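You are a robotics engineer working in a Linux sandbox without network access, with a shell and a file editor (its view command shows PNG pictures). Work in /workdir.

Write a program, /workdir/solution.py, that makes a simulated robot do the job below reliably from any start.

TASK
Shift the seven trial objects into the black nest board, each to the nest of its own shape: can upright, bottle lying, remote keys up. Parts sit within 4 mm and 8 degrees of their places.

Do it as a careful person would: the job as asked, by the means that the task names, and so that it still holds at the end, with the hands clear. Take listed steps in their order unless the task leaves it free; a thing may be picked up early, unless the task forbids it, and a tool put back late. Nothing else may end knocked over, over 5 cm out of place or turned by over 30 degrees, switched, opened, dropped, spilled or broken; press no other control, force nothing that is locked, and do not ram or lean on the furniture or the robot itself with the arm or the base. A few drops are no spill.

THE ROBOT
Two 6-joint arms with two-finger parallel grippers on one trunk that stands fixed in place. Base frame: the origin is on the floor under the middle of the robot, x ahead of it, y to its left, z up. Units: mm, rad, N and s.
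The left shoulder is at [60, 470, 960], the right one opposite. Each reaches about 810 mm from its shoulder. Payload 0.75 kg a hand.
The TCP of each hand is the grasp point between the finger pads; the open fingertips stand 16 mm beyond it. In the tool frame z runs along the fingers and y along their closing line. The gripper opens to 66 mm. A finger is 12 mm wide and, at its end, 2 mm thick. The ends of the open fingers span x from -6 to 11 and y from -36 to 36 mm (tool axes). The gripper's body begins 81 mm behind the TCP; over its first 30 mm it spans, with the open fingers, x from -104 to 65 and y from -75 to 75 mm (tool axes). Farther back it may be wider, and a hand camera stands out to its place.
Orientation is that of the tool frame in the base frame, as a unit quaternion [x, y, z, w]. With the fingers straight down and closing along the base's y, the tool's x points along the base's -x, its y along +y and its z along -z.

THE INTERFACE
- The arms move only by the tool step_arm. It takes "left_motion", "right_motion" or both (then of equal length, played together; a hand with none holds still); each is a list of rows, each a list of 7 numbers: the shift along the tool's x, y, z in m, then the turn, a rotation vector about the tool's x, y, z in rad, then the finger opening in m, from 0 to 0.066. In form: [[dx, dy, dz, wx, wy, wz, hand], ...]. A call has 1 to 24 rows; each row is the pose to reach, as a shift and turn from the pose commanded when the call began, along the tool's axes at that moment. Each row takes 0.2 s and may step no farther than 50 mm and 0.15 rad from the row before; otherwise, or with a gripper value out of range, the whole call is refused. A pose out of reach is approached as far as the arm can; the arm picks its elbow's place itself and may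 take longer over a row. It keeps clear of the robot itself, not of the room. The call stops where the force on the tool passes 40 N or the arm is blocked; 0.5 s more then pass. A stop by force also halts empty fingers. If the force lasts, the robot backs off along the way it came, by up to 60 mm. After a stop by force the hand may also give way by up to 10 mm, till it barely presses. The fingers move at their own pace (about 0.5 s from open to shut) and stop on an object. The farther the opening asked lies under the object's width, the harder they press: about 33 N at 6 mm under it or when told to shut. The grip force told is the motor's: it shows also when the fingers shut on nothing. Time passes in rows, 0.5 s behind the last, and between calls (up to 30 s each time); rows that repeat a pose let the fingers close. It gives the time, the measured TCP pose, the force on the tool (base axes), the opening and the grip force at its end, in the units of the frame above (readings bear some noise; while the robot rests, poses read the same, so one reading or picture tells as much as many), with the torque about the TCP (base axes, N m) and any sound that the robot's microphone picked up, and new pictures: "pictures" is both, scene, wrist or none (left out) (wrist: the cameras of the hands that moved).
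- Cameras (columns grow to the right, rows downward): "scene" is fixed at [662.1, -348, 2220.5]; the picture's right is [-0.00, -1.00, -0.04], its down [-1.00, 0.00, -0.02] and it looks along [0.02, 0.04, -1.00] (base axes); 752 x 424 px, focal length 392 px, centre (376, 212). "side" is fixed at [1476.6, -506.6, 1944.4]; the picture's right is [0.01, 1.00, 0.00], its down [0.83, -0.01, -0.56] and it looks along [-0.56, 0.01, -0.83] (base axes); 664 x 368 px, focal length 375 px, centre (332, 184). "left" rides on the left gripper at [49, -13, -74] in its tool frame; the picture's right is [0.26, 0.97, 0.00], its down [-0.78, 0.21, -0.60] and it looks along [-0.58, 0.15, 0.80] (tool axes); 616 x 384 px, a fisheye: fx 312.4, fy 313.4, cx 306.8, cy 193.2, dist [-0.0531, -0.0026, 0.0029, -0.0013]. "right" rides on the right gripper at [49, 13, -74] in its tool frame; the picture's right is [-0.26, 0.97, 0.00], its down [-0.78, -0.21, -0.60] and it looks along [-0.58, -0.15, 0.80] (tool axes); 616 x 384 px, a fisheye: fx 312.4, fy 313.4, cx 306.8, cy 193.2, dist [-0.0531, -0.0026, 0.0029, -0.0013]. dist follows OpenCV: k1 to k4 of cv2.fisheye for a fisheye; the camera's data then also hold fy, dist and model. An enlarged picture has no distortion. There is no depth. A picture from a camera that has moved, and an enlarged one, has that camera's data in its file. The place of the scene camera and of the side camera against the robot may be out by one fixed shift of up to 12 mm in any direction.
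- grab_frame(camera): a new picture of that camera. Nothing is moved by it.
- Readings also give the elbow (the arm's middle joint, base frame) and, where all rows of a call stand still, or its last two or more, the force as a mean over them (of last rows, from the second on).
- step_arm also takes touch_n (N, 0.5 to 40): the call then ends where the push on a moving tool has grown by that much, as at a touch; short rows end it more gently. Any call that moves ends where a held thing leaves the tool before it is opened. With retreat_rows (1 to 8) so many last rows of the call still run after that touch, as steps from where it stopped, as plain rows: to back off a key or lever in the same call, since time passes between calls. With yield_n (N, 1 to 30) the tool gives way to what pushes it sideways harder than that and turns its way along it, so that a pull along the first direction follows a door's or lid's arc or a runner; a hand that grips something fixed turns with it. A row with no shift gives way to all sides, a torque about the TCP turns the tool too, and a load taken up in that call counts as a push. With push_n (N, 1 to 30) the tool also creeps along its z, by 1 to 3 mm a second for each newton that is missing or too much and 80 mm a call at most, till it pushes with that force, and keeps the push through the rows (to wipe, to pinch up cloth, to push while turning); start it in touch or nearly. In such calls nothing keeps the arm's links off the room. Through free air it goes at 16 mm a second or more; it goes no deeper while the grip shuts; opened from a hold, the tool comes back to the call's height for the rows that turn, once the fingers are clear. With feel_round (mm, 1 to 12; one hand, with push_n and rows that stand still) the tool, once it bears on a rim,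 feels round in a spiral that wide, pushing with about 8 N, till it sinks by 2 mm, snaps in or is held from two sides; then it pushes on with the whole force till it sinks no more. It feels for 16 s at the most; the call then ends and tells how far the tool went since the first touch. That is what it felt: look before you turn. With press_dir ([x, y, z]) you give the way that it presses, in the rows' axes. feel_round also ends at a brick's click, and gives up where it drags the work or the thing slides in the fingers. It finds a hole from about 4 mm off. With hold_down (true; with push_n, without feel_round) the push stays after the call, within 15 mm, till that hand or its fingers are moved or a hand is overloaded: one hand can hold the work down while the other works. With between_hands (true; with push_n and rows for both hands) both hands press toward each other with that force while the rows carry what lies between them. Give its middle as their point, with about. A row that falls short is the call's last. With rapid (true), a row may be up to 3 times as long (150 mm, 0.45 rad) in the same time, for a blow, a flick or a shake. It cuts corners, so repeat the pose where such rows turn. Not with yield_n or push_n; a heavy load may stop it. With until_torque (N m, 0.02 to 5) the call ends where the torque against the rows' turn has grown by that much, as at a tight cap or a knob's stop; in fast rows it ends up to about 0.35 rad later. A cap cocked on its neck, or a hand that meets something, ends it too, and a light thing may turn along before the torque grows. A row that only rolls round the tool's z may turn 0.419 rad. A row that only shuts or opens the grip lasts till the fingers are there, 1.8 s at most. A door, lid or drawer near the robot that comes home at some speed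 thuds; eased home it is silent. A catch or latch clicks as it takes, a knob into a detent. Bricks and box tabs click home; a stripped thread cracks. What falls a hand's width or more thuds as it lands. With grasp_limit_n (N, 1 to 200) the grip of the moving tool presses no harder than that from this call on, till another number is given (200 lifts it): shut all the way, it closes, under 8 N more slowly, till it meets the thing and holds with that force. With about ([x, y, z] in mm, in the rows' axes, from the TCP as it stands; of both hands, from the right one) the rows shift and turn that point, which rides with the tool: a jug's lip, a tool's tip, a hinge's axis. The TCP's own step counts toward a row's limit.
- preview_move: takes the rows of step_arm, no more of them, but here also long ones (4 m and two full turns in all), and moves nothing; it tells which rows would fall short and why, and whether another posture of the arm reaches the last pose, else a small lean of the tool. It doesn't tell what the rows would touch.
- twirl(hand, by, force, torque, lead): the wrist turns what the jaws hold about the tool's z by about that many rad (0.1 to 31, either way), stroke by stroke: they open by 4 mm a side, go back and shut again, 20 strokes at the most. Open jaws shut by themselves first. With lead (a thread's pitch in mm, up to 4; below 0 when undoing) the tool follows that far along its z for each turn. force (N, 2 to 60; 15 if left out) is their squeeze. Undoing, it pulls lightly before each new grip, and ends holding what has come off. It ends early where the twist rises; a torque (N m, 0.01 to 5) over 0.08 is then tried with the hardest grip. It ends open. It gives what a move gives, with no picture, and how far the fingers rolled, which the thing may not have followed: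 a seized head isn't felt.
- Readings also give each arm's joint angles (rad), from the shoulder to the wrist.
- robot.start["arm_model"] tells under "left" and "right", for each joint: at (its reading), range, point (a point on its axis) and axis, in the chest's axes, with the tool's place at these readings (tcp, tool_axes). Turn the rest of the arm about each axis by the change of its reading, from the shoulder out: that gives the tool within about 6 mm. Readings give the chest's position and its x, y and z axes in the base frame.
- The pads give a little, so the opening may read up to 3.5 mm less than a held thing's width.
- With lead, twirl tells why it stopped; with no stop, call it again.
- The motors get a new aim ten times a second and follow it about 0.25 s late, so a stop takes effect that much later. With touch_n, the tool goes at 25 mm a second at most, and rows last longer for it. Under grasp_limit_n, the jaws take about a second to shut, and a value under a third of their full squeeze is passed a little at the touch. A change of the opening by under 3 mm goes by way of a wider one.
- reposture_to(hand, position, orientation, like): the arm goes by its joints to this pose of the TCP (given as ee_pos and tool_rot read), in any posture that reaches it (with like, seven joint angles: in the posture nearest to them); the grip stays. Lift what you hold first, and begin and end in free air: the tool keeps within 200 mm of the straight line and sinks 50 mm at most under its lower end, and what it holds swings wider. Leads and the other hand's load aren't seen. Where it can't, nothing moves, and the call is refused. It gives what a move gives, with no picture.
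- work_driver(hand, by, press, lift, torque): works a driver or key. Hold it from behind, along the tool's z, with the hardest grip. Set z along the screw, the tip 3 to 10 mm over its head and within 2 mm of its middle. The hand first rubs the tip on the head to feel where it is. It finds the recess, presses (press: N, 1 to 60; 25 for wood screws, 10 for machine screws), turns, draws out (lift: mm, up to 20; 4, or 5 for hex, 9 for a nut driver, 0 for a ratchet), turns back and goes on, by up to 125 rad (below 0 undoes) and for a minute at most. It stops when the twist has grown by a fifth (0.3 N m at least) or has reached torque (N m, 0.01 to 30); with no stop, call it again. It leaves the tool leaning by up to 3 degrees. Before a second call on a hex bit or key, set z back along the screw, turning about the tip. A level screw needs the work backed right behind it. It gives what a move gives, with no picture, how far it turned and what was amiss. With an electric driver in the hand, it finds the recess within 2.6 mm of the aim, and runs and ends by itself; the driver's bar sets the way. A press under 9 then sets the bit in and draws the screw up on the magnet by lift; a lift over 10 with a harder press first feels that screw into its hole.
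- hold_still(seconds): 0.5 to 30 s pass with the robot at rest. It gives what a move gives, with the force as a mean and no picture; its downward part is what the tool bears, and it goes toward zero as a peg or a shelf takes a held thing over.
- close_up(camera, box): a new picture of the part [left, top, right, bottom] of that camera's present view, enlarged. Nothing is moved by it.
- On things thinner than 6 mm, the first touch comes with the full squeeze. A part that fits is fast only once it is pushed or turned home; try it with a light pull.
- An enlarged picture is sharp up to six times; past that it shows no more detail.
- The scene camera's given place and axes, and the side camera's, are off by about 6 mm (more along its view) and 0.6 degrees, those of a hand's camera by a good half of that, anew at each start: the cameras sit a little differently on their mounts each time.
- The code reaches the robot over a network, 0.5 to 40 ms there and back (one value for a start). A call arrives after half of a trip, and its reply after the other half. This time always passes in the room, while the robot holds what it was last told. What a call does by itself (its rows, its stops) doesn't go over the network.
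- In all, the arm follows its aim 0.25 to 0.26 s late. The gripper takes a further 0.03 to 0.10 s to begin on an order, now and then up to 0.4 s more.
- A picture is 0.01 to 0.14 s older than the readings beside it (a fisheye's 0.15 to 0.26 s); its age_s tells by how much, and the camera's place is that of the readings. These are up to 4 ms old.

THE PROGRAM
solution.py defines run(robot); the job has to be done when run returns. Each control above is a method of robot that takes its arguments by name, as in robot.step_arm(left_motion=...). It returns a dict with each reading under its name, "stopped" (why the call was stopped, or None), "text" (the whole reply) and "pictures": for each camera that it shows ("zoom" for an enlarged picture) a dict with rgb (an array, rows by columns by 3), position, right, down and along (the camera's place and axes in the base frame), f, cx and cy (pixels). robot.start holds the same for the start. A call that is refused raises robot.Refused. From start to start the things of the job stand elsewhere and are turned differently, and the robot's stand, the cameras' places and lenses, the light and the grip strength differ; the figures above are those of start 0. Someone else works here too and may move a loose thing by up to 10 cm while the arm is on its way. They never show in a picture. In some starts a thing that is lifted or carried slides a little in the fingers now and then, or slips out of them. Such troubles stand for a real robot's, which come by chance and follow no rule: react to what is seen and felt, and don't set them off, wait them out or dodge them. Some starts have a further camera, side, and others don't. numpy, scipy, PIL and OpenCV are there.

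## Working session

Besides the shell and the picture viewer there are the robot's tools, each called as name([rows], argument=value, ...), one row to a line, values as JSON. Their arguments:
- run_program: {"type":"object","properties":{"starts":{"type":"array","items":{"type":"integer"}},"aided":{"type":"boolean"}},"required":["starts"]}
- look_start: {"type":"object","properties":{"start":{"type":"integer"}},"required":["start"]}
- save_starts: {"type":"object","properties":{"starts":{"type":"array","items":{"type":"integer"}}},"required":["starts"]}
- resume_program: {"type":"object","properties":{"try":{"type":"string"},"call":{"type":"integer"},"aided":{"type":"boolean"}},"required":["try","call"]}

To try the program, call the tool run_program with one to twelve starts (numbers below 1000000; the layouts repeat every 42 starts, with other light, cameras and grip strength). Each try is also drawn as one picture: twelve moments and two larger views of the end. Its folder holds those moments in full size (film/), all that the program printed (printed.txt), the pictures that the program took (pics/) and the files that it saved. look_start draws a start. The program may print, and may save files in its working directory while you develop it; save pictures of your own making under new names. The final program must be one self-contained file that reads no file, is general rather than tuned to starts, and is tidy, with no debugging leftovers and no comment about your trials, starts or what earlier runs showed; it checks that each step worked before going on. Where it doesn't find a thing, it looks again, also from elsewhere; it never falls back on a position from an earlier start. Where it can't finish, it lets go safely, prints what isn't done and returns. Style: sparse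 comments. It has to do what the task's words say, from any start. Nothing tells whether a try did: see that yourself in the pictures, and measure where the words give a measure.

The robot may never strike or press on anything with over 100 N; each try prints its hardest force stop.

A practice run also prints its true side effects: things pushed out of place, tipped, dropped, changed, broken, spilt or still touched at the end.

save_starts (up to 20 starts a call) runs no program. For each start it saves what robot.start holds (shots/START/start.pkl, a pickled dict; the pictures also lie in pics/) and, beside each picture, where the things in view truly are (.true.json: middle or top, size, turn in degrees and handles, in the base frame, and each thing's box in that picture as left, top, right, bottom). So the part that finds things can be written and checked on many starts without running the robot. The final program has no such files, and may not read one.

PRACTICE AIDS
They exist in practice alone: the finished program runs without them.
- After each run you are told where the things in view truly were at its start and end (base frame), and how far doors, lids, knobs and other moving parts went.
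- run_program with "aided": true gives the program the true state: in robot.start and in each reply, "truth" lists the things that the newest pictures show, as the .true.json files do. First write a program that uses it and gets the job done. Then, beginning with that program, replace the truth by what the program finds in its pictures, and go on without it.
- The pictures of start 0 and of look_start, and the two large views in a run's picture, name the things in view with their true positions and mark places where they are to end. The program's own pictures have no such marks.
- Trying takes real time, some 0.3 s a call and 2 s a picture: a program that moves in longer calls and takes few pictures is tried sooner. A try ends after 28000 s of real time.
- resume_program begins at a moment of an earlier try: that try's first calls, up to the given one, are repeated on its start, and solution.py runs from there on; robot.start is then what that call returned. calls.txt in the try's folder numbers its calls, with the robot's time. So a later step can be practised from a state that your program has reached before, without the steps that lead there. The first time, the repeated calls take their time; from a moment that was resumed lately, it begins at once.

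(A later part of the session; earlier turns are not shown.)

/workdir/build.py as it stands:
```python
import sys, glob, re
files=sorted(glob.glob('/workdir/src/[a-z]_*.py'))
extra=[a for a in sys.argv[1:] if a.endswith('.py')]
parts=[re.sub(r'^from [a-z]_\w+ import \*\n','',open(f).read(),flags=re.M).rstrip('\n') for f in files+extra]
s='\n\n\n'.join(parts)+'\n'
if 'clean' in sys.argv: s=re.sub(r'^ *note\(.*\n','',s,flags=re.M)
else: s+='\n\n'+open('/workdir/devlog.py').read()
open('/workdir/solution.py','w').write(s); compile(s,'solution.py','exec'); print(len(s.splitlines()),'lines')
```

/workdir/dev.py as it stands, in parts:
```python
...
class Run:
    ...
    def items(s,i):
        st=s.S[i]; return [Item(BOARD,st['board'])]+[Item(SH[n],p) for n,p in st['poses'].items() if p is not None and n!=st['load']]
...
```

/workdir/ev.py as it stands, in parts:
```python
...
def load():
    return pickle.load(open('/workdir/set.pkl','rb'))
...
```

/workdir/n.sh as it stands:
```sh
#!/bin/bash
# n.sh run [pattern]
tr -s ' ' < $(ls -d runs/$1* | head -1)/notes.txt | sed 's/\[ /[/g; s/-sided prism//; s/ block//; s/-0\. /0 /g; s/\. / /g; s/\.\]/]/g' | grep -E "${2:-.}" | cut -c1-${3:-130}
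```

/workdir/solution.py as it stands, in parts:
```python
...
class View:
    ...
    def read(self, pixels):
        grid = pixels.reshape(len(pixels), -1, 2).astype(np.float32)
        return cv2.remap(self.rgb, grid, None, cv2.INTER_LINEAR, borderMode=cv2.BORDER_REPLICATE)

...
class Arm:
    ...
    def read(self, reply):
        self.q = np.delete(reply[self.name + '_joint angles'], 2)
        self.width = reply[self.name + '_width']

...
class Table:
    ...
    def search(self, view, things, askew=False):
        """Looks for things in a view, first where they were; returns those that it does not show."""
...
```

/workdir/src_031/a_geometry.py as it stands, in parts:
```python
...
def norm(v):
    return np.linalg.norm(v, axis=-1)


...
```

```bash
cd /workdir; cat > t17.py <<'E'
from dev import *
for pre in sys.argv[1:]:
  for d in sorted(glob.glob('/workdir/runs/'+pre+'*')):
    L=pickle.load(open(d+'/log.pkl','rb')); last={}
    for n,k,r in L:
        if not isinstance(r,str):
            for t in r.get('truth') or []: last[t['name']]=t
    if 'peg board' not in last: continue
    b=np.array(last['peg board']['centre'])*[1,1,0]+[-163.5,-40,750]; t=last['mini can']
    s=[l.split('can')[1].strip() for l in open(d+'/notes.txt') if 'sits can' in l][-2:]
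    print(d.split('/')[-1],(np.array(t['centre'])-b-[-44,-116,50]).round(1),t.get('size'),' | '.join(' '.join(x.split()) for x in s))
print(t)
E
python3 t17.py 017 019 028
```

```text
017_start43 [2.5 0.  0. ] [50.0, 50.0, 88.0] [ 0.9 0.2 -0.2] 0.38 | [2. 0.2 0.4] 0.28
017_start45 [-2.5  0.   0. ] [50.0, 50.0, 88.0] [-2.4 -0.4 -0.4] 0.77 | [-2.6 -0.3 0.1] 0.26
017_start62 [0.5 0.  0. ] [50.0, 50.0, 88.0] [-0.4 -0.2 -0.3] 0.15 | [ 0.6 0.2 -0.2] 0.76
017_start64 [ 1.5 -1.   0. ] [50.0, 50.0, 88.0] [-0. -1. -0.1] 0.68 | [ 1.2 -0.5 0.4] 0.22
017_start71 [1.5 0.  0. ] [50.0, 50.0, 88.0] [-0.8 -0.6 -0.1] 2.84 | [ 1.2 -0.1 0. ] 0.61
017_start74 [-0.5  0.   0. ] [50.0, 50.0, 88.0] [-2.1 -1.2 -0.1] 2.47 | [-0.3 -0.2 -0.2] 1.03
017_start76 [-0.5  2.   0. ] [50.0, 50.0, 88.0] [-1.8 1.4 -0. ] 0.45 | [-0.9 1.9 0.2] 0.13
017_start80 [2.5 1.  0. ] [50.0, 50.0, 88.0] [ 0.7 0.6 -0.2] 0.29 | [ 2. 1. -0.4] 0.63
019_start100 [ 1.5 -1.   0. ] [50.0, 50.0, 88.0] [-1.3 -0.3 -0.2] 2.94 | [ 0.8 -0.8 -0.1] 0.31
019_start101 [ 0.5 -1.   0. ] [50.0, 50.0, 88.0] [-1.2 -1. -0. ] 0.45 | [ 0.2 -0.6 0.3] 0.31
019_start102 [0.5 0.  0. ] [50.0, 50.0, 88.0] [-1.3 -0.1 0. ] 2.79 | [0.6 0.3 0.1] 0.28
019_start103 [-1.5  0.   0. ] [50.0, 50.0, 88.0] [-1.5 -0.4 -0.6] 0.22 | [-1.7 -0.1 0.1] 0.47
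019_start90 [1.5 1.  0. ] [50.0, 50.0, 88.0] [-1.1 0.2 -0.1] 3.33 | [ 1.4 0.6 -0.2] 0.31
019_start92 [-1.5  0.   0. ] [50.0, 50.0, 88.0] [-2.5 0.3 0.1] 0.15 | [-2.2 0.4 -0.2] 0.46
019_start93 [-0.5  0.   0. ] [50.0, 50.0, 88.0] [-0.4 -0.2 -0.1] 0.34 | [-0.6 -0.7 -0.2] 0.63
019_start94 [ 0.5 -1.   0. ] [50.0, 50.0, 88.0] [ 0.1 -0.8 -0.1] 0.17 | [ 0.1 -0.6 -0. ] 0.40
019_start95 [1.5 1.  0. ] [50.0, 50.0, 88.0] [-0.4 0.8 -0.3] 0.03 | [1.2 1. 0.4] 0.38
019_start96 [1.5 1.  0. ] [50.0, 50.0, 88.0] [0.9 0.4 0. ] 0.66 | [ 1.7 0.5 -0.4] 0.13
019_start98 [ 2.5 -1.   0. ] [50.0, 50.0, 88.0] [ 1.7 -0.3 -0.5] 0.78 | [ 2. -0.5 -0.3] 1.06
019_start99 [-1.5 -1.   0. ] [50.0, 50.0, 88.0] [-2. -0.8 -0. ] 0.38 | [-1.2 -1.1 -0.2] 0.61
028_start47 [-0.5 -1.   0. ] [50.0, 50.0, 88.0] [-2.9 -0.7 0. ] 1.11 | [-0.1 -0.7 0.1] 0.31
028_start63 [ 0.5 -1.   0. ] [50.0, 50.0, 88.0] [-2.2 -2.1 -0. ] 1.58 | [ 0.8 -0.7 -0.2] 0.26
028_start65 [1.5 1.  0. ] [50.0, 50.0, 88.0] [-3.2 -0.2 -0.1] 2.22 | [1.6 0.7 0.3] 0.31
028_start66 [0.5 0.  0. ] [50.0, 50.0, 88.0] [ 0.5 -0.3 0. ] 0.54 | [ 0.7 0.7 -0.1] 0.42
028_start67 [-0.5 -1.   0. ] [50.0, 50.0, 88.0] [-0.8 -0.4 -0.1] 0.21 | [-0.3 -0.5 -0.2] 0.09
028_start68 [2.5 2.  0. ] [50.0, 50.0, 88.0] [ 0.9 1.8 -0.5] 0.12 | [2.3 2.1 0.1] 0.27
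028_start69 [-0.5  0.   0. ] [50.0, 50.0, 88.0] [-0.4 0.4 -0.1] 0.36 | [-0.6 0.2 -0.2] 0.35
028_start70 [ 26.5 -19.   -9. ] [50.0, 50.0, 88.0] [-17.4 -22.8 29.6] 69.58 | [-17.2 -22.9 29.9] 70.19
{'name': 'mini can', 'centre': [414.0, -355.0, 791.0], 'size': [50.0, 50.0, 88.0], 'yaw': -86.0, 'tilt': 89, 'foot_top_z': [761.0, 820.0]}
```

```bash
cd /workdir; cat > t18.py <<'E'
from dev import *
import re
for pre in sys.argv[1:]:
  for d in sorted(glob.glob('/workdir/runs/'+pre+'*')):
    L=pickle.load(open(d+'/log.pkl','rb')); last={}; T={}
    for i,(n,k,r) in enumerate(L):
        if not isinstance(r,str):
            for t in r.get('truth') or []:
                last[t['name']]=t
                if t['name']=='mini can': T[i]=t
    if 'peg board' not in last: continue
    b=np.array(last['peg board']['centre'])*[1,1,0]+[-163.5,-40,750]+[-44,-116,50]
    N=[' '.join(l.split()) for l in open(d+'/notes.txt')]; out=[]
    plan=[l for l in N if 'PLAN can' in l][-1]
    for j,l in enumerate(N):
        if 'sits can' in l and 'bottom' in N[j-1]:
            i=int(l.split()[0]); v=[float(x) for x in re.findall(r'-?\d+\.?\d*',N[j-1])[1:7]]
            nxt=min(k for k in T if k>i)
            print(d.split('/')[-1][:12].ljust(12),plan.split('True')[-1].split('.')[0].ljust(5),'est',np.array(v)[[0,1,2,3,4]],'true',*[(np.array(T[k]['centre'])-b)[:3] if k in T else None for k in (i,nxt,max(T))],T.get(i,{}).get('tilt'))
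E
python3 t18.py 017 019 028 | tr -s ' '
```

```text
017_start43 [36 est [0.5 0.3 2.1 0.3 0. ] true [1.5 0. 3. ] [2.5 0. 0. ] [2.5 0. 0. ] 1
017_start45 [-0 est [ 0.7 -0.1 0.6 -0.1 -0.4] true [-1.5 0. 2. ] [-2.5 0. 0. ] [-2.5 0. 0. ] 5
017_start62 [36 est [-0.3 -0. 0.8 0.2 -0.3] true [0.5 0. 2. ] [0.5 0. 0. ] [0.5 0. 0. ] 0
017_start64 [12 est [ 2.6 0. 0.5 0.1 -0.4] true [2.5 0. 1. ] [ 1.5 -1. 0. ] [ 1.5 -1. 0. ] 1
017_start71 [-0 est [-0. -0.6 1.3 0.2 -0.2] true [ 1.5 -1. 0. ] [1.5 0. 0. ] [1.5 0. 0. ] 1
017_start74 [ 0 est [ 9.6 3.8 18.8 0.8 -2.4] true [14.5 8. 10. ] [ 9.5 6. 51. ] [-0.5 0. 0. ] 0
017_start74 [ 0 est [-1.4 -0.5 0.4 -0.3 0.5] true [-0.5 0. 0. ] [-0.5 0. 0. ] [-0.5 0. 0. ] 0
017_start76 [30 est [-1.2 0.1 0.8 0.1 0.2] true [-0.5 0. 5. ] [-0.5 2. 0. ] [-0.5 2. 0. ] 1
017_start80 [24 est [ 0.2 0.1 0.2 -0. 0.1] true [1.5 1. 2. ] [2.5 1. 0. ] [2.5 1. 0. ] 1
019_start100 [-6 est [ 0.3 -0.6 0.4 0.1 -0.3] true [ 0.5 -1. 0. ] [ 1.5 -1. 0. ] [ 1.5 -1. 0. ] 0
019_start101 [18 est [-0.5 -0.4 -0. 0. -0.2] true [0.5 0. 0. ] [ 0.5 -1. 0. ] [ 0.5 -1. 0. ] 1
019_start102 [-6 est [-0.9 -0. 0.5 0.5 -0.3] true [0.5 0. 0. ] [0.5 0. 0. ] [0.5 0. 0. ] 1
019_start103 [-6 est [-0.5 0.2 1. 0. -0.1] true [-0.5 0. 1. ] [-1.5 0. 0. ] [-1.5 0. 0. ] 1
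019_start90 [-6 est [ 0.5 0.3 0.4 -0.1 -0.4] true [1.5 0. 0. ] [1.5 1. 0. ] [1.5 1. 0. ] 0
019_start92 [18 est [-0.2 -0. 0.3 0. 0.1] true [-0.5 0. 0. ] [-1.5 0. 0. ] [-1.5 0. 0. ] 2
019_start93 [-0 est [-0.3 -0.3 -0.2 -0.2 -0.1] true [-0.5 0. 0. ] [-0.5 0. 0. ] [-0.5 0. 0. ] 0
019_start94 [-0 est [-0.1 -0.3 0.6 -0.1 -0.1] true [0.5 0. 0. ] [ 0.5 -1. 0. ] [ 0.5 -1. 0. ] 1
019_start95 [24 est [ 1. 0.4 0.3 0.1 -0. ] true [2.5 1. 1. ] [1.5 1. 0. ] [1.5 1. 0. ] 1
019_start96 [ 0 est [ 0.7 -0.1 0.6 0.1 -0.3] true [1.5 0. 1. ] [1.5 1. 0. ] [1.5 1. 0. ] 1
019_start98 [-0 est [ 1.5 -0.7 1.8 0. -0.4] true [ 2.5 -1. 2. ] [ 2.5 -1. 0. ] [ 2.5 -1. 0. ] 1
019_start99 [12 est [ 0.7 -0.2 0.1 0.1 -0.2] true [0.5 0. 1. ] [-1.5 -1. 0. ] [-1.5 -1. 0. ] 2
028_start47 [0 est [-0.4 -0.1 0.2 0.2 0.1] true [0.5 0. 0. ] [0.5 0. 0. ] [-0.5 -1. 0. ] 0
028_start47 [0 est [-0. 0.7 0.5 0.1 -0.3] true [1.5 1. 0. ] [1.5 1. 0. ] [-0.5 -1. 0. ] 1
028_start47 [0 est [-1.6 -0.8 0.2 -0. 0.4] true [-0.5 -1. 0. ] [-0.5 -1. 0. ] [-0.5 -1. 0. ] 0
028_start63 [0 est [ 0.1 -0.5 0.4 0.1 0.2] true [ 0.5 -1. 0. ] [ 0.5 -1. 0. ] [ 0.5 -1. 0. ] 0
028_start65 [ 6 est [0.4 1.3 0.7 0.2 0. ] true [1.5 2. 0. ] [1.5 2. 0. ] [1.5 1. 0. ] 1
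028_start65 [ 6 est [ 0.2 0.1 0.4 -0. 0.1] true [1.5 0. 0. ] [1.5 1. 0. ] [1.5 1. 0. ] 1
028_start65 [ 6 est [-0.2 0.4 0.8 -0.2 0.1] true [0.5 0. 0. ] [1.5 1. 0. ] [1.5 1. 0. ] 1
028_start66 [-0 est [ 1.1 1.3 0.9 0. -0.3] true [1.5 2. 1. ] [2.5 2. 0. ] [0.5 0. 0. ] 1
028_start66 [-0 est [-0.8 0.5 0.3 -0.1 0.4] true [0.5 0. 0. ] [0.5 0. 0. ] [0.5 0. 0. ] 0
028_start67 [ 0 est [-0.5 -1. 0.1 -0.2 -0.2] true [ 0.5 -1. 0. ] [-0.5 -1. 0. ] [-0.5 -1. 0. ] 0
028_start68 [30 est [ 1.8 1. 0.3 0.6 -0.1] true [3.5 1. 2. ] [2.5 2. 0. ] [2.5 2. 0. ] 1
028_start69 [-0 est [-0.6 -0.6 0.8 -0.1 0. ] true [-0.5 0. 1. ] [-0.5 0. 0. ] [-0.5 0. 0. ] 0
028_start70 [-35 est [ 0.6 -0.9 0.2 -0.2 0.2] true [ 1.5 -1. 0. ] [ 0.5 -2. 0. ] [ 26.5 -19. -9. ] 1
```

```bash
cd /workdir; cat > t19.py <<'E'
from dev import *
from collections import Counter
C=Counter(); O={}
for d in sorted(glob.glob('/workdir/runs/0[12]*')+glob.glob('/workdir/runs/03[012]*')):
    try: L=pickle.load(open(d+'/log.pkl','rb'))
    except Exception: continue
    peg=None; seen=set()
    for n,k,r in L:
        if isinstance(r,str): continue
        for t in r.get('truth') or []:
            if t['name']=='peg board' and peg is None: peg=np.array(t['centre'])*[1,1,0]+[-163,-40,750]
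    if peg is None: continue
    for n,k,r in L:
        if isinstance(r,str): continue
        for t in r.get('truth') or []:
            if t['name']=='mini can' and t['centre'][2]==800 and t.get('tilt',0)==0:
                o=tuple((np.array(t['centre'])-peg-[-44,-116,50])[:2].astype(int).tolist())
                if norm(np.array(o))<20: seen.add(o)
    C.update(seen)
print(sorted(C.items(),key=lambda x:-norm(np.array(x[0])))[:16],sum(C.values()))
E
python3 t19.py; cat start0/pics/000_scene.json | head -30; ls start0/pics shots/0/pics 2>/dev/null
```

```text
[((-3, -1), 2), ((-3, 1), 1), ((1, 3), 1), ((1, -3), 1), ((-3, 0), 1), ((0, 3), 1), ((2, 2), 3), ((-2, 1), 2), ((2, -1), 2), ((1, -2), 3), ((-1, 2), 1), ((2, 1), 1), ((-2, -1), 1), ((-1, -2), 5), ((1, 2), 4), ((2, 0), 4)] 89
{"position": [662.1, -348.0, 2220.5], "right": [-0.0002, -0.9993, -0.0363], "down": [-0.9998, 0.0009, -0.0183], "along": [0.0183, 0.0362, -0.9992], "f": 391.5, "cx": 376.0, "cy": 212.0, "age_s": 0.079}shots/0/pics:
000_left.json
000_left.png
000_left.true.json
000_right.json
000_right.png
000_right.true.json
000_scene.json
000_scene.png
000_scene.true.json
000_side.json
000_side.png
000_side.true.json

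start0/pics:
000_left.json
000_left.png
000_right.json
000_right.png
000_scene.json
000_scene.png
000_side.json
000_side.png
```

```bash
cd /workdir; cp -r src src_033; python3 build.py clean; cp solution.py clean.py; awk 'length>120{print FILENAME": "FNR}' clean.py; python3 -m pyflakes clean.py 2>&1 | head; cat > unused.py <<'E'
import ast,re,sys
s=open('/workdir/clean.py').read(); tree=ast.parse(s)
names=set()
for n in ast.walk(tree):
    if isinstance(n,(ast.FunctionDef,ast.ClassDef)): names.add(n.name)
    elif isinstance(n,ast.Name) and isinstance(n.ctx,ast.Store): names.add(n.id)
    elif isinstance(n,ast.Attribute) and isinstance(n.ctx,ast.Store): names.add(n.attr)
loads={n.id for n in ast.walk(tree) if isinstance(n,ast.Name) and isinstance(n.ctx,ast.Load)}|{n.attr for n in ast.walk(tree) if isinstance(n,ast.Attribute) and isinstance(n.ctx,ast.Load)}
print('never read:',sorted(names-loads))
for f in ast.walk(tree):
    if isinstance(f,ast.FunctionDef):
        st={n.id for n in ast.walk(f) if isinstance(n,ast.Name) and isinstance(n.ctx,ast.Store)}|{a.arg for a in f.args.args}
        ld={n.id for n in ast.walk(f) if isinstance(n,ast.Name) and isinstance(n.ctx,ast.Load)}
        if st-ld-{'_','self'}: print(f.name,st-ld-{'_','self'})
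print([l for l in s.splitlines() if re.search(r'note|traceback|pickle|open\(|truth',l)])
E
python3 unused.py; python3 build.py
```

```text
1731 lines
python3.13: No module named pyflakes
never read: ['_']
samples {'pose'}
[]
1787 lines
```

run_program(starts=[209,210,211,212,213,216,217,218,219,220,221,222])

```text
start 209: the program ran to its end; ended at 621 s after 339 calls; force stops 0; side effects: none; picture: runs/034_start209/film.png
truly, at the start (base frame, mm): mini can middle [314.0, 71.0, 794.0], turned -67.0 degrees; mini bottle middle [333.0, 160.0, 768.0], turned -177.0 degrees; mini remote middle [483.0, 187.0, 759.0], turned -7.0 degrees; wooden cube middle [411.0, 67.0, 767.0], turned 148.0 degrees; three-sided prism middle [500.0, 125.0, 768.0], turned -81.0 degrees; six-sided prism middle [325.0, -32.0, 771.0], turned -94.0 degrees; oval block middle [493.0, 55.0, 765.0], turned 4.0 degrees; wooden peg middle [543.0, -120.0, 793.0], turned -90.0 degrees; peg board middle [545.0, -180.0, 764.0], turned -88.0 degrees; wooden peg middle [610.0, -178.0, 785.0], turned -90.0 degrees; turntable run button middle [638.0, -55.0, 790.0], slid to -0.0 (shut 0.0, open 2.0); wooden peg middle [617.0, -238.0, 785.0], turned -90.0 degrees; tennis ball middle [592.0, -380.0, 787.0], turned -95.0 degrees
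truly, at the end (base frame, mm): mini can middle [340.0, -335.0, 800.0], turned -107.0 degrees; mini bottle middle [433.0, -145.0, 774.0], turned 96.0 degrees; mini remote middle [431.0, -295.0, 765.0], turned -90.0 degrees; wooden cube middle [337.0, -272.0, 773.0], turned 0.0 degrees; three-sided prism middle [329.0, -221.0, 774.0], turned 150.0 degrees; six-sided prism middle [338.0, -161.0, 777.0], turned -90.0 degrees; oval block middle [339.0, -103.0, 771.0], turned 90.0 degrees; tennis ball middle [592.0, -380.0, 787.0], turned -95.0 degrees
truly, parts that move: turntable run button slides from 0 (shut) to 2 (open) mm: -0 at the start, -0 to -0 on the way, -0 at the end; turntable platter turns from 0 (shut) to 360 (open) degrees: 0 at the start, 0 to 0 on the way, 0 at the end
Setback: stopped in row 11 (right hand): the held thing left the tool; the commanded pose is now the measured one
All seven objects are in their nests.

start 210: the program ran to its end; ended at 470 s after 254 calls; force stops 0; side effects: none; picture: runs/034_start210/film.png
truly, at the start (base frame, mm): mini can middle [405.0, 109.0, 794.0], turned 170.0 degrees; mini bottle middle [380.0, 186.0, 768.0], turned -177.0 degrees; mini remote middle [515.0, 195.0, 759.0], turned -169.0 degrees; wooden cube middle [430.0, 37.0, 767.0], turned -152.0 degrees; three-sided prism middle [493.0, 3.0, 768.0], turned 168.0 degrees; six-sided prism middle [363.0, 27.0, 771.0], turned -10.0 degrees; oval block middle [574.0, 30.0, 765.0], turned -76.0 degrees; wooden peg middle [593.0, -70.0, 793.0], turned -90.0 degrees; peg board middle [595.0, -130.0, 764.0], turned -88.0 degrees
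truly, at the end (base frame, mm): mini can middle [387.0, -285.0, 800.0], turned -25.0 degrees; mini bottle middle [483.0, -95.0, 774.0], turned 96.0 degrees; mini remote middle [481.0, -245.0, 765.0], turned -90.0 degrees; wooden cube middle [387.0, -223.0, 773.0], turned 90.0 degrees; three-sided prism middle [378.0, -161.0, 774.0], turned 30.0 degrees; six-sided prism middle [387.0, -110.0, 777.0], turned -30.0 degrees; oval block middle [388.0, -53.0, 771.0], turned -91.0 degrees
truly, parts that move: turntable run button slides from 0 (shut) to 2 (open) mm: -0 at the start, -0 to -0 on the way, -0 at the end; turntable platter turns from 0 (shut) to 360 (open) degrees: 0 at the start, 0 to 0 on the way, 0 at the end
All seven objects are in their nests.

start 211: the program ran to its end; ended at 427 s after 235 calls; force stops 0; side effects: none; picture: runs/034_start211/film.png
truly, at the start (base frame, mm): mini can middle [328.0, 164.0, 794.0], turned 79.0 degrees; mini bottle middle [351.0, 257.0, 768.0], turned -176.0 degrees; mini remote middle [514.0, 222.0, 759.0], turned -54.0 degrees; wooden cube middle [399.0, 66.0, 767.0], turned 45.0 degrees; three-sided prism middle [419.0, 161.0, 768.0], turned -95.0 degrees; six-sided prism middle [275.0, 39.0, 771.0], turned 78.0 degrees; oval block middle [484.0, 88.0, 765.0], turned 95.0 degrees; wooden peg middle [543.0, -20.0, 793.0], turned -90.0 degrees; peg board middle [545.0, -80.0, 764.0], turned -88.0 degrees; turntable run button middle [638.0, 45.0, 790.0], slid to -0.0 (shut 0.0, open 2.0); wooden peg middle [610.0, -78.0, 785.0], turned -90.0 degrees; wooden peg middle [617.0, -138.0, 785.0], turned -90.0 degrees
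truly, at the end (base frame, mm): mini can middle [337.0, -236.0, 800.0], turned -110.0 degrees; mini bottle middle [432.0, -44.0, 774.0], turned 96.0 degrees; mini remote middle [432.0, -195.0, 765.0], turned -90.0 degrees; wooden cube middle [339.0, -172.0, 773.0], turned -90.0 degrees; three-sided prism middle [329.0, -122.0, 774.0], turned 149.0 degrees; six-sided prism middle [338.0, -59.0, 777.0], turned 150.0 degrees; oval block middle [338.0, -3.0, 771.0], turned 91.0 degrees; tennis ball middle [545.0, -314.0, 787.0], turned -100.0 degrees
truly, parts that move: turntable run button slides from 0 (shut) to 2 (open) mm: -0 at the start, -0 to -0 on the way, -0 at the end; turntable platter turns from 0 (shut) to 360 (open) degrees: 0 at the start, 0 to 0 on the way, 0 at the end
All seven objects are in their nests.

start 212: the program ran to its end; ended at 462 s after 274 calls; force stops 0; side effects: none; picture: runs/034_start212/film.png
truly, at the start (base frame, mm): mini can middle [324.0, 62.0, 794.0], turned -54.0 degrees; mini bottle middle [375.0, 142.0, 768.0], turned 178.0 degrees; mini remote middle [501.0, 139.0, 759.0], turned -172.0 degrees; wooden cube middle [408.0, -20.0, 767.0], turned 88.0 degrees; three-sided prism middle [452.0, 40.0, 768.0], turned -121.0 degrees; six-sided prism middle [341.0, -20.0, 771.0], turned -109.0 degrees; oval block middle [541.0, -18.0, 765.0], turned 146.0 degrees; wooden peg middle [543.0, -120.0, 793.0], turned -90.0 degrees; peg board middle [545.0, -180.0, 764.0], turned -88.0 degrees; turntable run button middle [638.0, -55.0, 790.0], slid to -0.0 (shut 0.0, open 2.0); wooden peg middle [610.0, -178.0, 785.0], turned -90.0 degrees
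truly, at the end (base frame, mm): mini can middle [339.0, -336.0, 800.0], turned -87.0 degrees; mini bottle middle [432.0, -144.0, 774.0], turned 96.0 degrees; mini remote middle [433.0, -295.0, 765.0], turned -90.0 degrees; wooden cube middle [337.0, -272.0, 773.0], turned -90.0 degrees; three-sided prism middle [338.0, -216.0, 774.0], turned -90.0 degrees; six-sided prism middle [338.0, -160.0, 777.0], turned -91.0 degrees; oval block middle [338.0, -101.0, 771.0], turned -90.0 degrees; tennis ball middle [536.0, -436.0, 787.0], turned -80.0 degrees; small grey tray middle [536.0, -436.0, 761.0], turned -80.0 degrees
truly, parts that move: turntable run button slides from 0 (shut) to 2 (open) mm: -0 at the start, -0 to -0 on the way, -0 at the end; turntable platter turns from 0 (shut) to 360 (open) degrees: 0 at the start, 0 to 0 on the way, 0 at the end
Setback: the remote is not where it was
All seven objects are in their nests.

start 213: the program ran to its end; ended at 489 s after 271 calls; force stops 0; side effects: none; picture: runs/034_start213/film.png
truly, at the start (base frame, mm): mini can middle [422.0, 59.0, 794.0], turned 134.0 degrees; mini bottle middle [388.0, 144.0, 768.0], turned -170.0 degrees; mini remote middle [558.0, 155.0, 759.0], turned -170.0 degrees; wooden cube middle [473.0, -41.0, 767.0], turned 43.0 degrees; three-sided prism middle [541.0, -39.0, 768.0], turned 176.0 degrees; six-sided prism middle [403.0, -19.0, 771.0], turned -54.0 degrees; oval block middle [515.0, 47.0, 765.0], turned -157.0 degrees; wooden peg middle [593.0, -120.0, 793.0], turned -90.0 degrees; peg board middle [595.0, -180.0, 764.0], turned -88.0 degrees
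truly, at the end (base frame, mm): mini can middle [388.0, -335.0, 800.0], turned -54.0 degrees; mini bottle middle [482.0, -145.0, 774.0], turned 96.0 degrees; mini remote middle [483.0, -296.0, 765.0], turned -90.0 degrees; wooden cube middle [388.0, -272.0, 773.0], turned -90.0 degrees; three-sided prism middle [378.0, -211.0, 774.0], turned 30.0 degrees; six-sided prism middle [387.0, -161.0, 777.0], turned -30.0 degrees; oval block middle [388.0, -101.0, 771.0], turned 90.0 degrees
truly, parts that move: turntable run button slides from 0 (shut) to 2 (open) mm: -0 at the start, -0 to -0 on the way, -0 at the end; turntable platter turns from 0 (shut) to 360 (open) degrees: 0 at the start, 0 to 0 on the way, 0 at the end
All seven objects are in their nests.

start 216: the program ran to its end; ended at 494 s after 266 calls; force stops 0; side effects: none; picture: runs/034_start216/film.png
truly, at the start (base frame, mm): mini can middle [266.0, 63.0, 794.0], turned -59.0 degrees; mini bottle middle [295.0, 152.0, 768.0], turned 171.0 degrees; mini remote middle [422.0, 141.0, 759.0], turned 176.0 degrees; wooden cube middle [363.0, 40.0, 767.0], turned 134.0 degrees; three-sided prism middle [400.0, -32.0, 768.0], turned 42.0 degrees; six-sided prism middle [270.0, -17.0, 771.0], turned -95.0 degrees; oval block middle [504.0, 75.0, 765.0], turned 100.0 degrees; wooden peg middle [493.0, -120.0, 793.0], turned -90.0 degrees; peg board middle [495.0, -180.0, 764.0], turned -88.0 degrees; wooden peg middle [560.0, -178.0, 785.0], turned -90.0 degrees; wooden peg middle [567.0, -238.0, 785.0], turned -90.0 degrees; turntable run button middle [588.0, -55.0, 790.0], slid to -0.0 (shut 0.0, open 2.0); tennis ball middle [485.0, -412.0, 787.0], turned -73.0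 degrees; small grey tray middle [485.0, -412.0, 761.0], turned -73.0 degrees; letter block middle [655.0, -195.0, 767.0], turned -78.0 degrees
truly, at the end (base frame, mm): mini can middle [289.0, -335.0, 800.0], turned -126.0 degrees; mini bottle middle [382.0, -145.0, 774.0], turned 96.0 degrees; mini remote middle [382.0, -295.0, 765.0], turned -90.0 degrees; wooden cube middle [289.0, -271.0, 773.0], turned 0.0 degrees; three-sided prism middle [280.0, -211.0, 774.0], turned 30.0 degrees; six-sided prism middle [288.0, -159.0, 777.0], turned -31.0 degrees; oval block middle [289.0, -102.0, 771.0], turned 90.0 degrees; tennis ball middle [485.0, -412.0, 787.0], turned -73.0 degrees; small grey tray middle [485.0, -412.0, 761.0], turned -73.0 degrees
truly, parts that move: turntable run button slides from 0 (shut) to 2 (open) mm: -0 at the start, -0 to -0 on the way, -0 at the end; turntable platter turns from 0 (shut) to 360 (open) degrees: 0 at the start, 0 to 0 on the way, 0 at the end
All seven objects are in their nests.

start 217: the program ran to its end; ended at 659 s after 350 calls; force stops 0; side effects: none; picture: runs/034_start217/film.png
truly, at the start (base frame, mm): mini can middle [409.0, 100.0, 794.0], turned 23.0 degrees; mini bottle middle [401.0, 206.0, 768.0], turned -163.0 degrees; mini remote middle [530.0, 195.0, 759.0], turned -174.0 degrees; wooden cube middle [545.0, 63.0, 767.0], turned 177.0 degrees; three-sided prism middle [492.0, 101.0, 768.0], turned -87.0 degrees; six-sided prism middle [412.0, 5.0, 771.0], turned 96.0 degrees; oval block middle [586.0, 126.0, 765.0], turned -71.0 degrees; wooden peg middle [593.0, -70.0, 793.0], turned -90.0 degrees; peg board middle [595.0, -130.0, 764.0], turned -88.0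 degrees; wooden peg middle [660.0, -128.0, 785.0], turned -90.0 degrees; wooden peg middle [667.0, -188.0, 785.0], turned -90.0 degrees; tennis ball middle [626.0, -323.0, 787.0], turned -105.0 degrees; turntable run button middle [688.0, -5.0, 790.0], slid to -0.0 (shut 0.0, open 2.0); small grey tray middle [626.0, -323.0, 761.0], turned -105.0 degrees
truly, at the end (base frame, mm): mini can middle [386.0, -285.0, 800.0], turned 92.0 degrees; mini bottle middle [482.0, -95.0, 774.0], turned 96.0 degrees; mini remote middle [483.0, -244.0, 765.0], turned -90.0 degrees; wooden cube middle [389.0, -221.0, 773.0], turned 180.0 degrees; three-sided prism middle [387.0, -167.0, 774.0], turned -90.0 degrees; six-sided prism middle [387.0, -111.0, 777.0], turned 90.0 degrees; oval block middle [388.0, -52.0, 771.0], turned -90.0 degrees
truly, parts that move: turntable run button slides from 0 (shut) to 2 (open) mm: -0 at the start, -0 to -0 on the way, -0 at the end; turntable platter turns from 0 (shut) to 360 (open) degrees: 0 at the start, 0 to 0 on the way, 0 at the end
Setback: stopped in row 1 (right hand): the held thing left the tool; the commanded pose is now the measured one
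All seven objects are in their nests.

start 218: the program ran to its end; ended at 428 s after 245 calls; force stops 0; side effects: none; picture: runs/034_start218/film.png
truly, at the start (base frame, mm): mini can middle [483.0, 14.0, 794.0], turned -97.0 degrees; mini bottle middle [409.0, 101.0, 768.0], turned 170.0 degrees; mini remote middle [547.0, 100.0, 759.0], turned -179.0 degrees; wooden cube middle [563.0, -52.0, 767.0], turned 40.0 degrees; three-sided prism middle [340.0, -56.0, 768.0], turned 150.0 degrees; six-sided prism middle [418.0, -22.0, 771.0], turned 8.0 degrees; oval block middle [482.0, -74.0, 765.0], turned -94.0 degrees; wooden peg middle [593.0, -170.0, 793.0], turned -90.0 degrees; peg board middle [595.0, -230.0, 764.0], turned -88.0 degrees; wooden peg middle [660.0, -228.0, 785.0], turned -90.0 degrees; wooden peg middle [667.0, -288.0, 785.0], turned -90.0 degrees; turntable run button middle [688.0, -105.0, 790.0], slid to -0.0 (shut 0.0, open 2.0); tennis ball middle [571.0, -436.0, 787.0], turned -96.0 degrees; small grey tray middle [571.0, -436.0, 761.0], turned -96.0 degrees
truly, at the end (base frame, mm): mini can middle [386.0, -385.0, 800.0], turned 66.0 degrees; mini bottle middle [483.0, -195.0, 774.0], turned 96.0 degrees; mini remote middle [483.0, -346.0, 765.0], turned -90.0 degrees; wooden cube middle [388.0, -322.0, 773.0], turned -91.0 degrees; three-sided prism middle [379.0, -272.0, 774.0], turned 150.0 degrees; six-sided prism middle [387.0, -211.0, 777.0], turned 29.0 degrees; oval block middle [388.0, -153.0, 771.0], turned -90.0 degrees; tennis ball middle [571.0, -436.0, 787.0], turned -96.0 degrees; small grey tray middle [571.0, -436.0, 761.0], turned -96.0 degrees
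truly, parts that move: turntable run button slides from 0 (shut) to 2 (open) mm: -0 at the start, -0 to -0 on the way, -0 at the end; turntable platter turns from 0 (shut) to 360 (open) degrees: 0 at the start, 0 to 0 on the way, 0 at the end
All seven objects are in their nests.

start 219: the program ran to its end; ended at 420 s after 243 calls; force stops 0; side effects: none; picture: runs/034_start219/film.png
truly, at the start (base frame, mm): mini can middle [486.0, -136.0, 794.0], turned -170.0 degrees; mini bottle middle [465.0, -38.0, 768.0], turned -177.0 degrees; mini remote middle [555.0, 35.0, 759.0], turned -172.0 degrees; wooden cube middle [393.0, -108.0, 767.0], turned -133.0 degrees; three-sided prism middle [547.0, 102.0, 768.0], turned 72.0 degrees; six-sided prism middle [324.0, -135.0, 771.0], turned 80.0 degrees; oval block middle [559.0, -119.0, 765.0], turned -150.0 degrees; wooden peg middle [593.0, -220.0, 793.0], turned -90.0 degrees; peg board middle [595.0, -280.0, 764.0], turned -88.0 degrees; wooden peg middle [660.0, -278.0, 785.0], turned -90.0 degrees; wooden peg middle [667.0, -338.0, 785.0], turned -90.0 degrees; turntable run button middle [688.0, -155.0, 790.0], slid to -0.0 (shut 0.0, open 2.0); tennis ball middle [617.0, -462.0, 787.0], turned -60.0 degrees; small grey tray middle [617.0, -462.0, 761.0], turned -60.0 degrees
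truly, at the end (base frame, mm): mini can middle [386.0, -435.0, 800.0], turned 167.0 degrees; mini bottle middle [482.0, -244.0, 774.0], turned 96.0 degrees; mini remote middle [482.0, -394.0, 765.0], turned -90.0 degrees; wooden cube middle [388.0, -372.0, 773.0], turned -89.0 degrees; three-sided prism middle [380.0, -312.0, 774.0], turned 30.0 degrees; six-sided prism middle [387.0, -261.0, 777.0], turned 90.0 degrees; oval block middle [387.0, -203.0, 771.0], turned -89.0 degrees; tennis ball middle [617.0, -462.0, 787.0], turned -60.0 degrees; small grey tray middle [617.0, -462.0, 761.0], turned -60.0 degrees
truly, parts that move: turntable run button slides from 0 (shut) to 2 (open) mm: -0 at the start, -0 to -0 on the way, -0 at the end; turntable platter turns from 0 (shut) to 360 (open) degrees: 0 at the start, 0 to 0 on the way, 0 at the end
All seven objects are in their nests.

start 220: the program ran to its end; ended at 572 s after 297 calls; force stops 0; side effects: none; picture: runs/034_start220/film.png
truly, at the start (base frame, mm): mini can middle [269.0, 48.0, 794.0], turned -38.0 degrees; mini bottle middle [304.0, 189.0, 768.0], turned -162.0 degrees; mini remote middle [464.0, 182.0, 759.0], turned 175.0 degrees; wooden cube middle [408.0, 31.0, 767.0], turned -70.0 degrees; three-sided prism middle [343.0, 113.0, 768.0], turned -98.0 degrees; six-sided prism middle [447.0, 120.0, 771.0], turned -65.0 degrees; oval block middle [479.0, 28.0, 765.0], turned 128.0 degrees; wooden peg middle [493.0, -70.0, 793.0], turned -90.0 degrees; peg board middle [495.0, -130.0, 764.0], turned -88.0 degrees; turntable run button middle [588.0, -5.0, 790.0], slid to -0.0 (shut 0.0, open 2.0); wooden peg middle [560.0, -128.0, 785.0], turned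 -90.0 degrees; wooden peg middle [567.0, -188.0, 785.0], turned -90.0 degrees
truly, at the end (base frame, mm): mini can middle [289.0, -286.0, 800.0], turned -60.0 degrees; mini bottle middle [383.0, -94.0, 774.0], turned 95.0 degrees; mini remote middle [382.0, -245.0, 765.0], turned -89.0 degrees; wooden cube middle [288.0, -223.0, 773.0], turned 180.0 degrees; three-sided prism middle [278.0, -162.0, 774.0], turned 30.0 degrees; six-sided prism middle [289.0, -110.0, 777.0], turned -30.0 degrees; oval block middle [287.0, -53.0, 771.0], turned -90.0 degrees; tennis ball middle [512.0, -344.0, 787.0], turned -67.0 degrees; small grey tray middle [512.0, -344.0, 761.0], turned -67.0 degrees
truly, parts that move: turntable run button slides from 0 (shut) to 2 (open) mm: -0 at the start, -0 to -0 on the way, -0 at the end; turntable platter turns from 0 (shut) to 360 (open) degrees: 0 at the start, 0 to 0 on the way, 0 at the end
Setback: the bottle is not where it was
All seven objects are in their nests.

start 221: the program ran to its end; ended at 440 s after 258 calls; force stops 0; side effects: none; picture: runs/034_start221/film.png
truly, at the start (base frame, mm): mini can middle [233.0, 96.0, 794.0], turned 21.0 degrees; mini bottle middle [288.0, 208.0, 768.0], turned -173.0 degrees; mini remote middle [453.0, 185.0, 759.0], turned -153.0 degrees; wooden cube middle [415.0, 15.0, 767.0], turned 57.0 degrees; three-sided prism middle [442.0, 91.0, 768.0], turned -142.0 degrees; six-sided prism middle [359.0, 102.0, 771.0], turned -27.0 degrees; oval block middle [488.0, 13.0, 765.0], turned -136.0 degrees; wooden peg middle [493.0, -70.0, 793.0], turned -90.0 degrees; turntable run button middle [588.0, -5.0, 790.0], slid to -0.0 (shut 0.0, open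 2.0); peg board middle [495.0, -130.0, 764.0], turned -88.0 degrees; wooden peg middle [560.0, -128.0, 785.0], turned -90.0 degrees; turntable platter middle [730.0, 75.0, 796.0], turned to 0.0 degrees (shut 0.0, open 360.0); wooden peg middle [567.0, -188.0, 785.0], turned -90.0 degrees; scan turntable middle [728.0, 75.0, 901.0], turned -90.0 degrees; tennis ball middle [527.0, -321.0, 787.0], turned -81.0 degrees
truly, at the end (base frame, mm): mini can middle [288.0, -285.0, 800.0], turned 81.0 degrees; mini bottle middle [383.0, -94.0, 774.0], turned 96.0 degrees; mini remote middle [382.0, -245.0, 765.0], turned -91.0 degrees; wooden cube middle [288.0, -222.0, 773.0], turned -89.0 degrees; three-sided prism middle [287.0, -166.0, 774.0], turned -91.0 degrees; six-sided prism middle [289.0, -110.0, 777.0], turned 90.0 degrees; oval block middle [288.0, -52.0, 771.0], turned -90.0 degrees; tennis ball middle [527.0, -321.0, 787.0], turned -81.0 degrees; small grey tray middle [527.0, -321.0, 761.0], turned -81.0 degrees
truly, parts that move: turntable run button slides from 0 (shut) to 2 (open) mm: -0 at the start, -0 to -0 on the way, -0 at the end; turntable platter turns from 0 (shut) to 360 (open) degrees: 0 at the start, 0 to 0 on the way, 0 at the end
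All seven objects are in their nests.

start 222: the program ran to its end; ended at 426 s after 240 calls; force stops 0; side effects: none; picture: runs/034_start222/film.png
truly, at the start (base frame, mm): mini can middle [304.0, 22.0, 794.0], turned -50.0 degrees; mini bottle middle [366.0, 100.0, 768.0], turned 178.0 degrees; mini remote middle [506.0, 98.0, 759.0], turned 176.0 degrees; wooden cube middle [395.0, -68.0, 767.0], turned -55.0 degrees; three-sided prism middle [434.0, 35.0, 768.0], turned 84.0 degrees; six-sided prism middle [328.0, -55.0, 771.0], turned 155.0 degrees; oval block middle [546.0, 10.0, 765.0], turned -41.0 degrees; wooden peg middle [543.0, -170.0, 793.0], turned -90.0 degrees; peg board middle [545.0, -230.0, 764.0], turned -88.0 degrees; wooden peg middle [610.0, -228.0, 785.0], turned -90.0 degrees; wooden peg middle [617.0, -288.0, 785.0], turned -90.0 degrees; tennis ball middle [560.0, -419.0, 787.0], turned -104.0 degrees; small grey tray middle [560.0, -419.0, 761.0], turned -104.0 degrees; turntable run button middle [638.0, -105.0, 790.0], slid to -0.0 (shut 0.0, open 2.0); letter block middle [705.0, -245.0, 767.0], turned -78.0 degrees; letter block middle [740.0, -300.0, 767.0], turned -55.0 degrees
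truly, at the end (base frame, mm): mini can middle [340.0, -385.0, 800.0], turned -101.0 degrees; mini bottle middle [432.0, -196.0, 774.0], turned 96.0 degrees; mini remote middle [433.0, -344.0, 765.0], turned -90.0 degrees; wooden cube middle [339.0, -321.0, 773.0], turned -180.0 degrees; three-sided prism middle [339.0, -266.0, 774.0], turned -90.0 degrees; six-sided prism middle [338.0, -210.0, 777.0], turned 149.0 degrees; oval block middle [339.0, -151.0, 771.0], turned -91.0 degrees; tennis ball middle [560.0, -419.0, 787.0], turned -104.0 degrees; small grey tray middle [560.0, -419.0, 761.0], turned -104.0 degrees
truly, parts that move: turntable run button slides from 0 (shut) to 2 (open) mm: -0 at the start, -0 to -0 on the way, -0 at the end; turntable platter turns from 0 (shut) to 360 (open) degrees: 0 at the start, 0 to 0 on the way, 0 at the end
All seven objects are in their nests.
```

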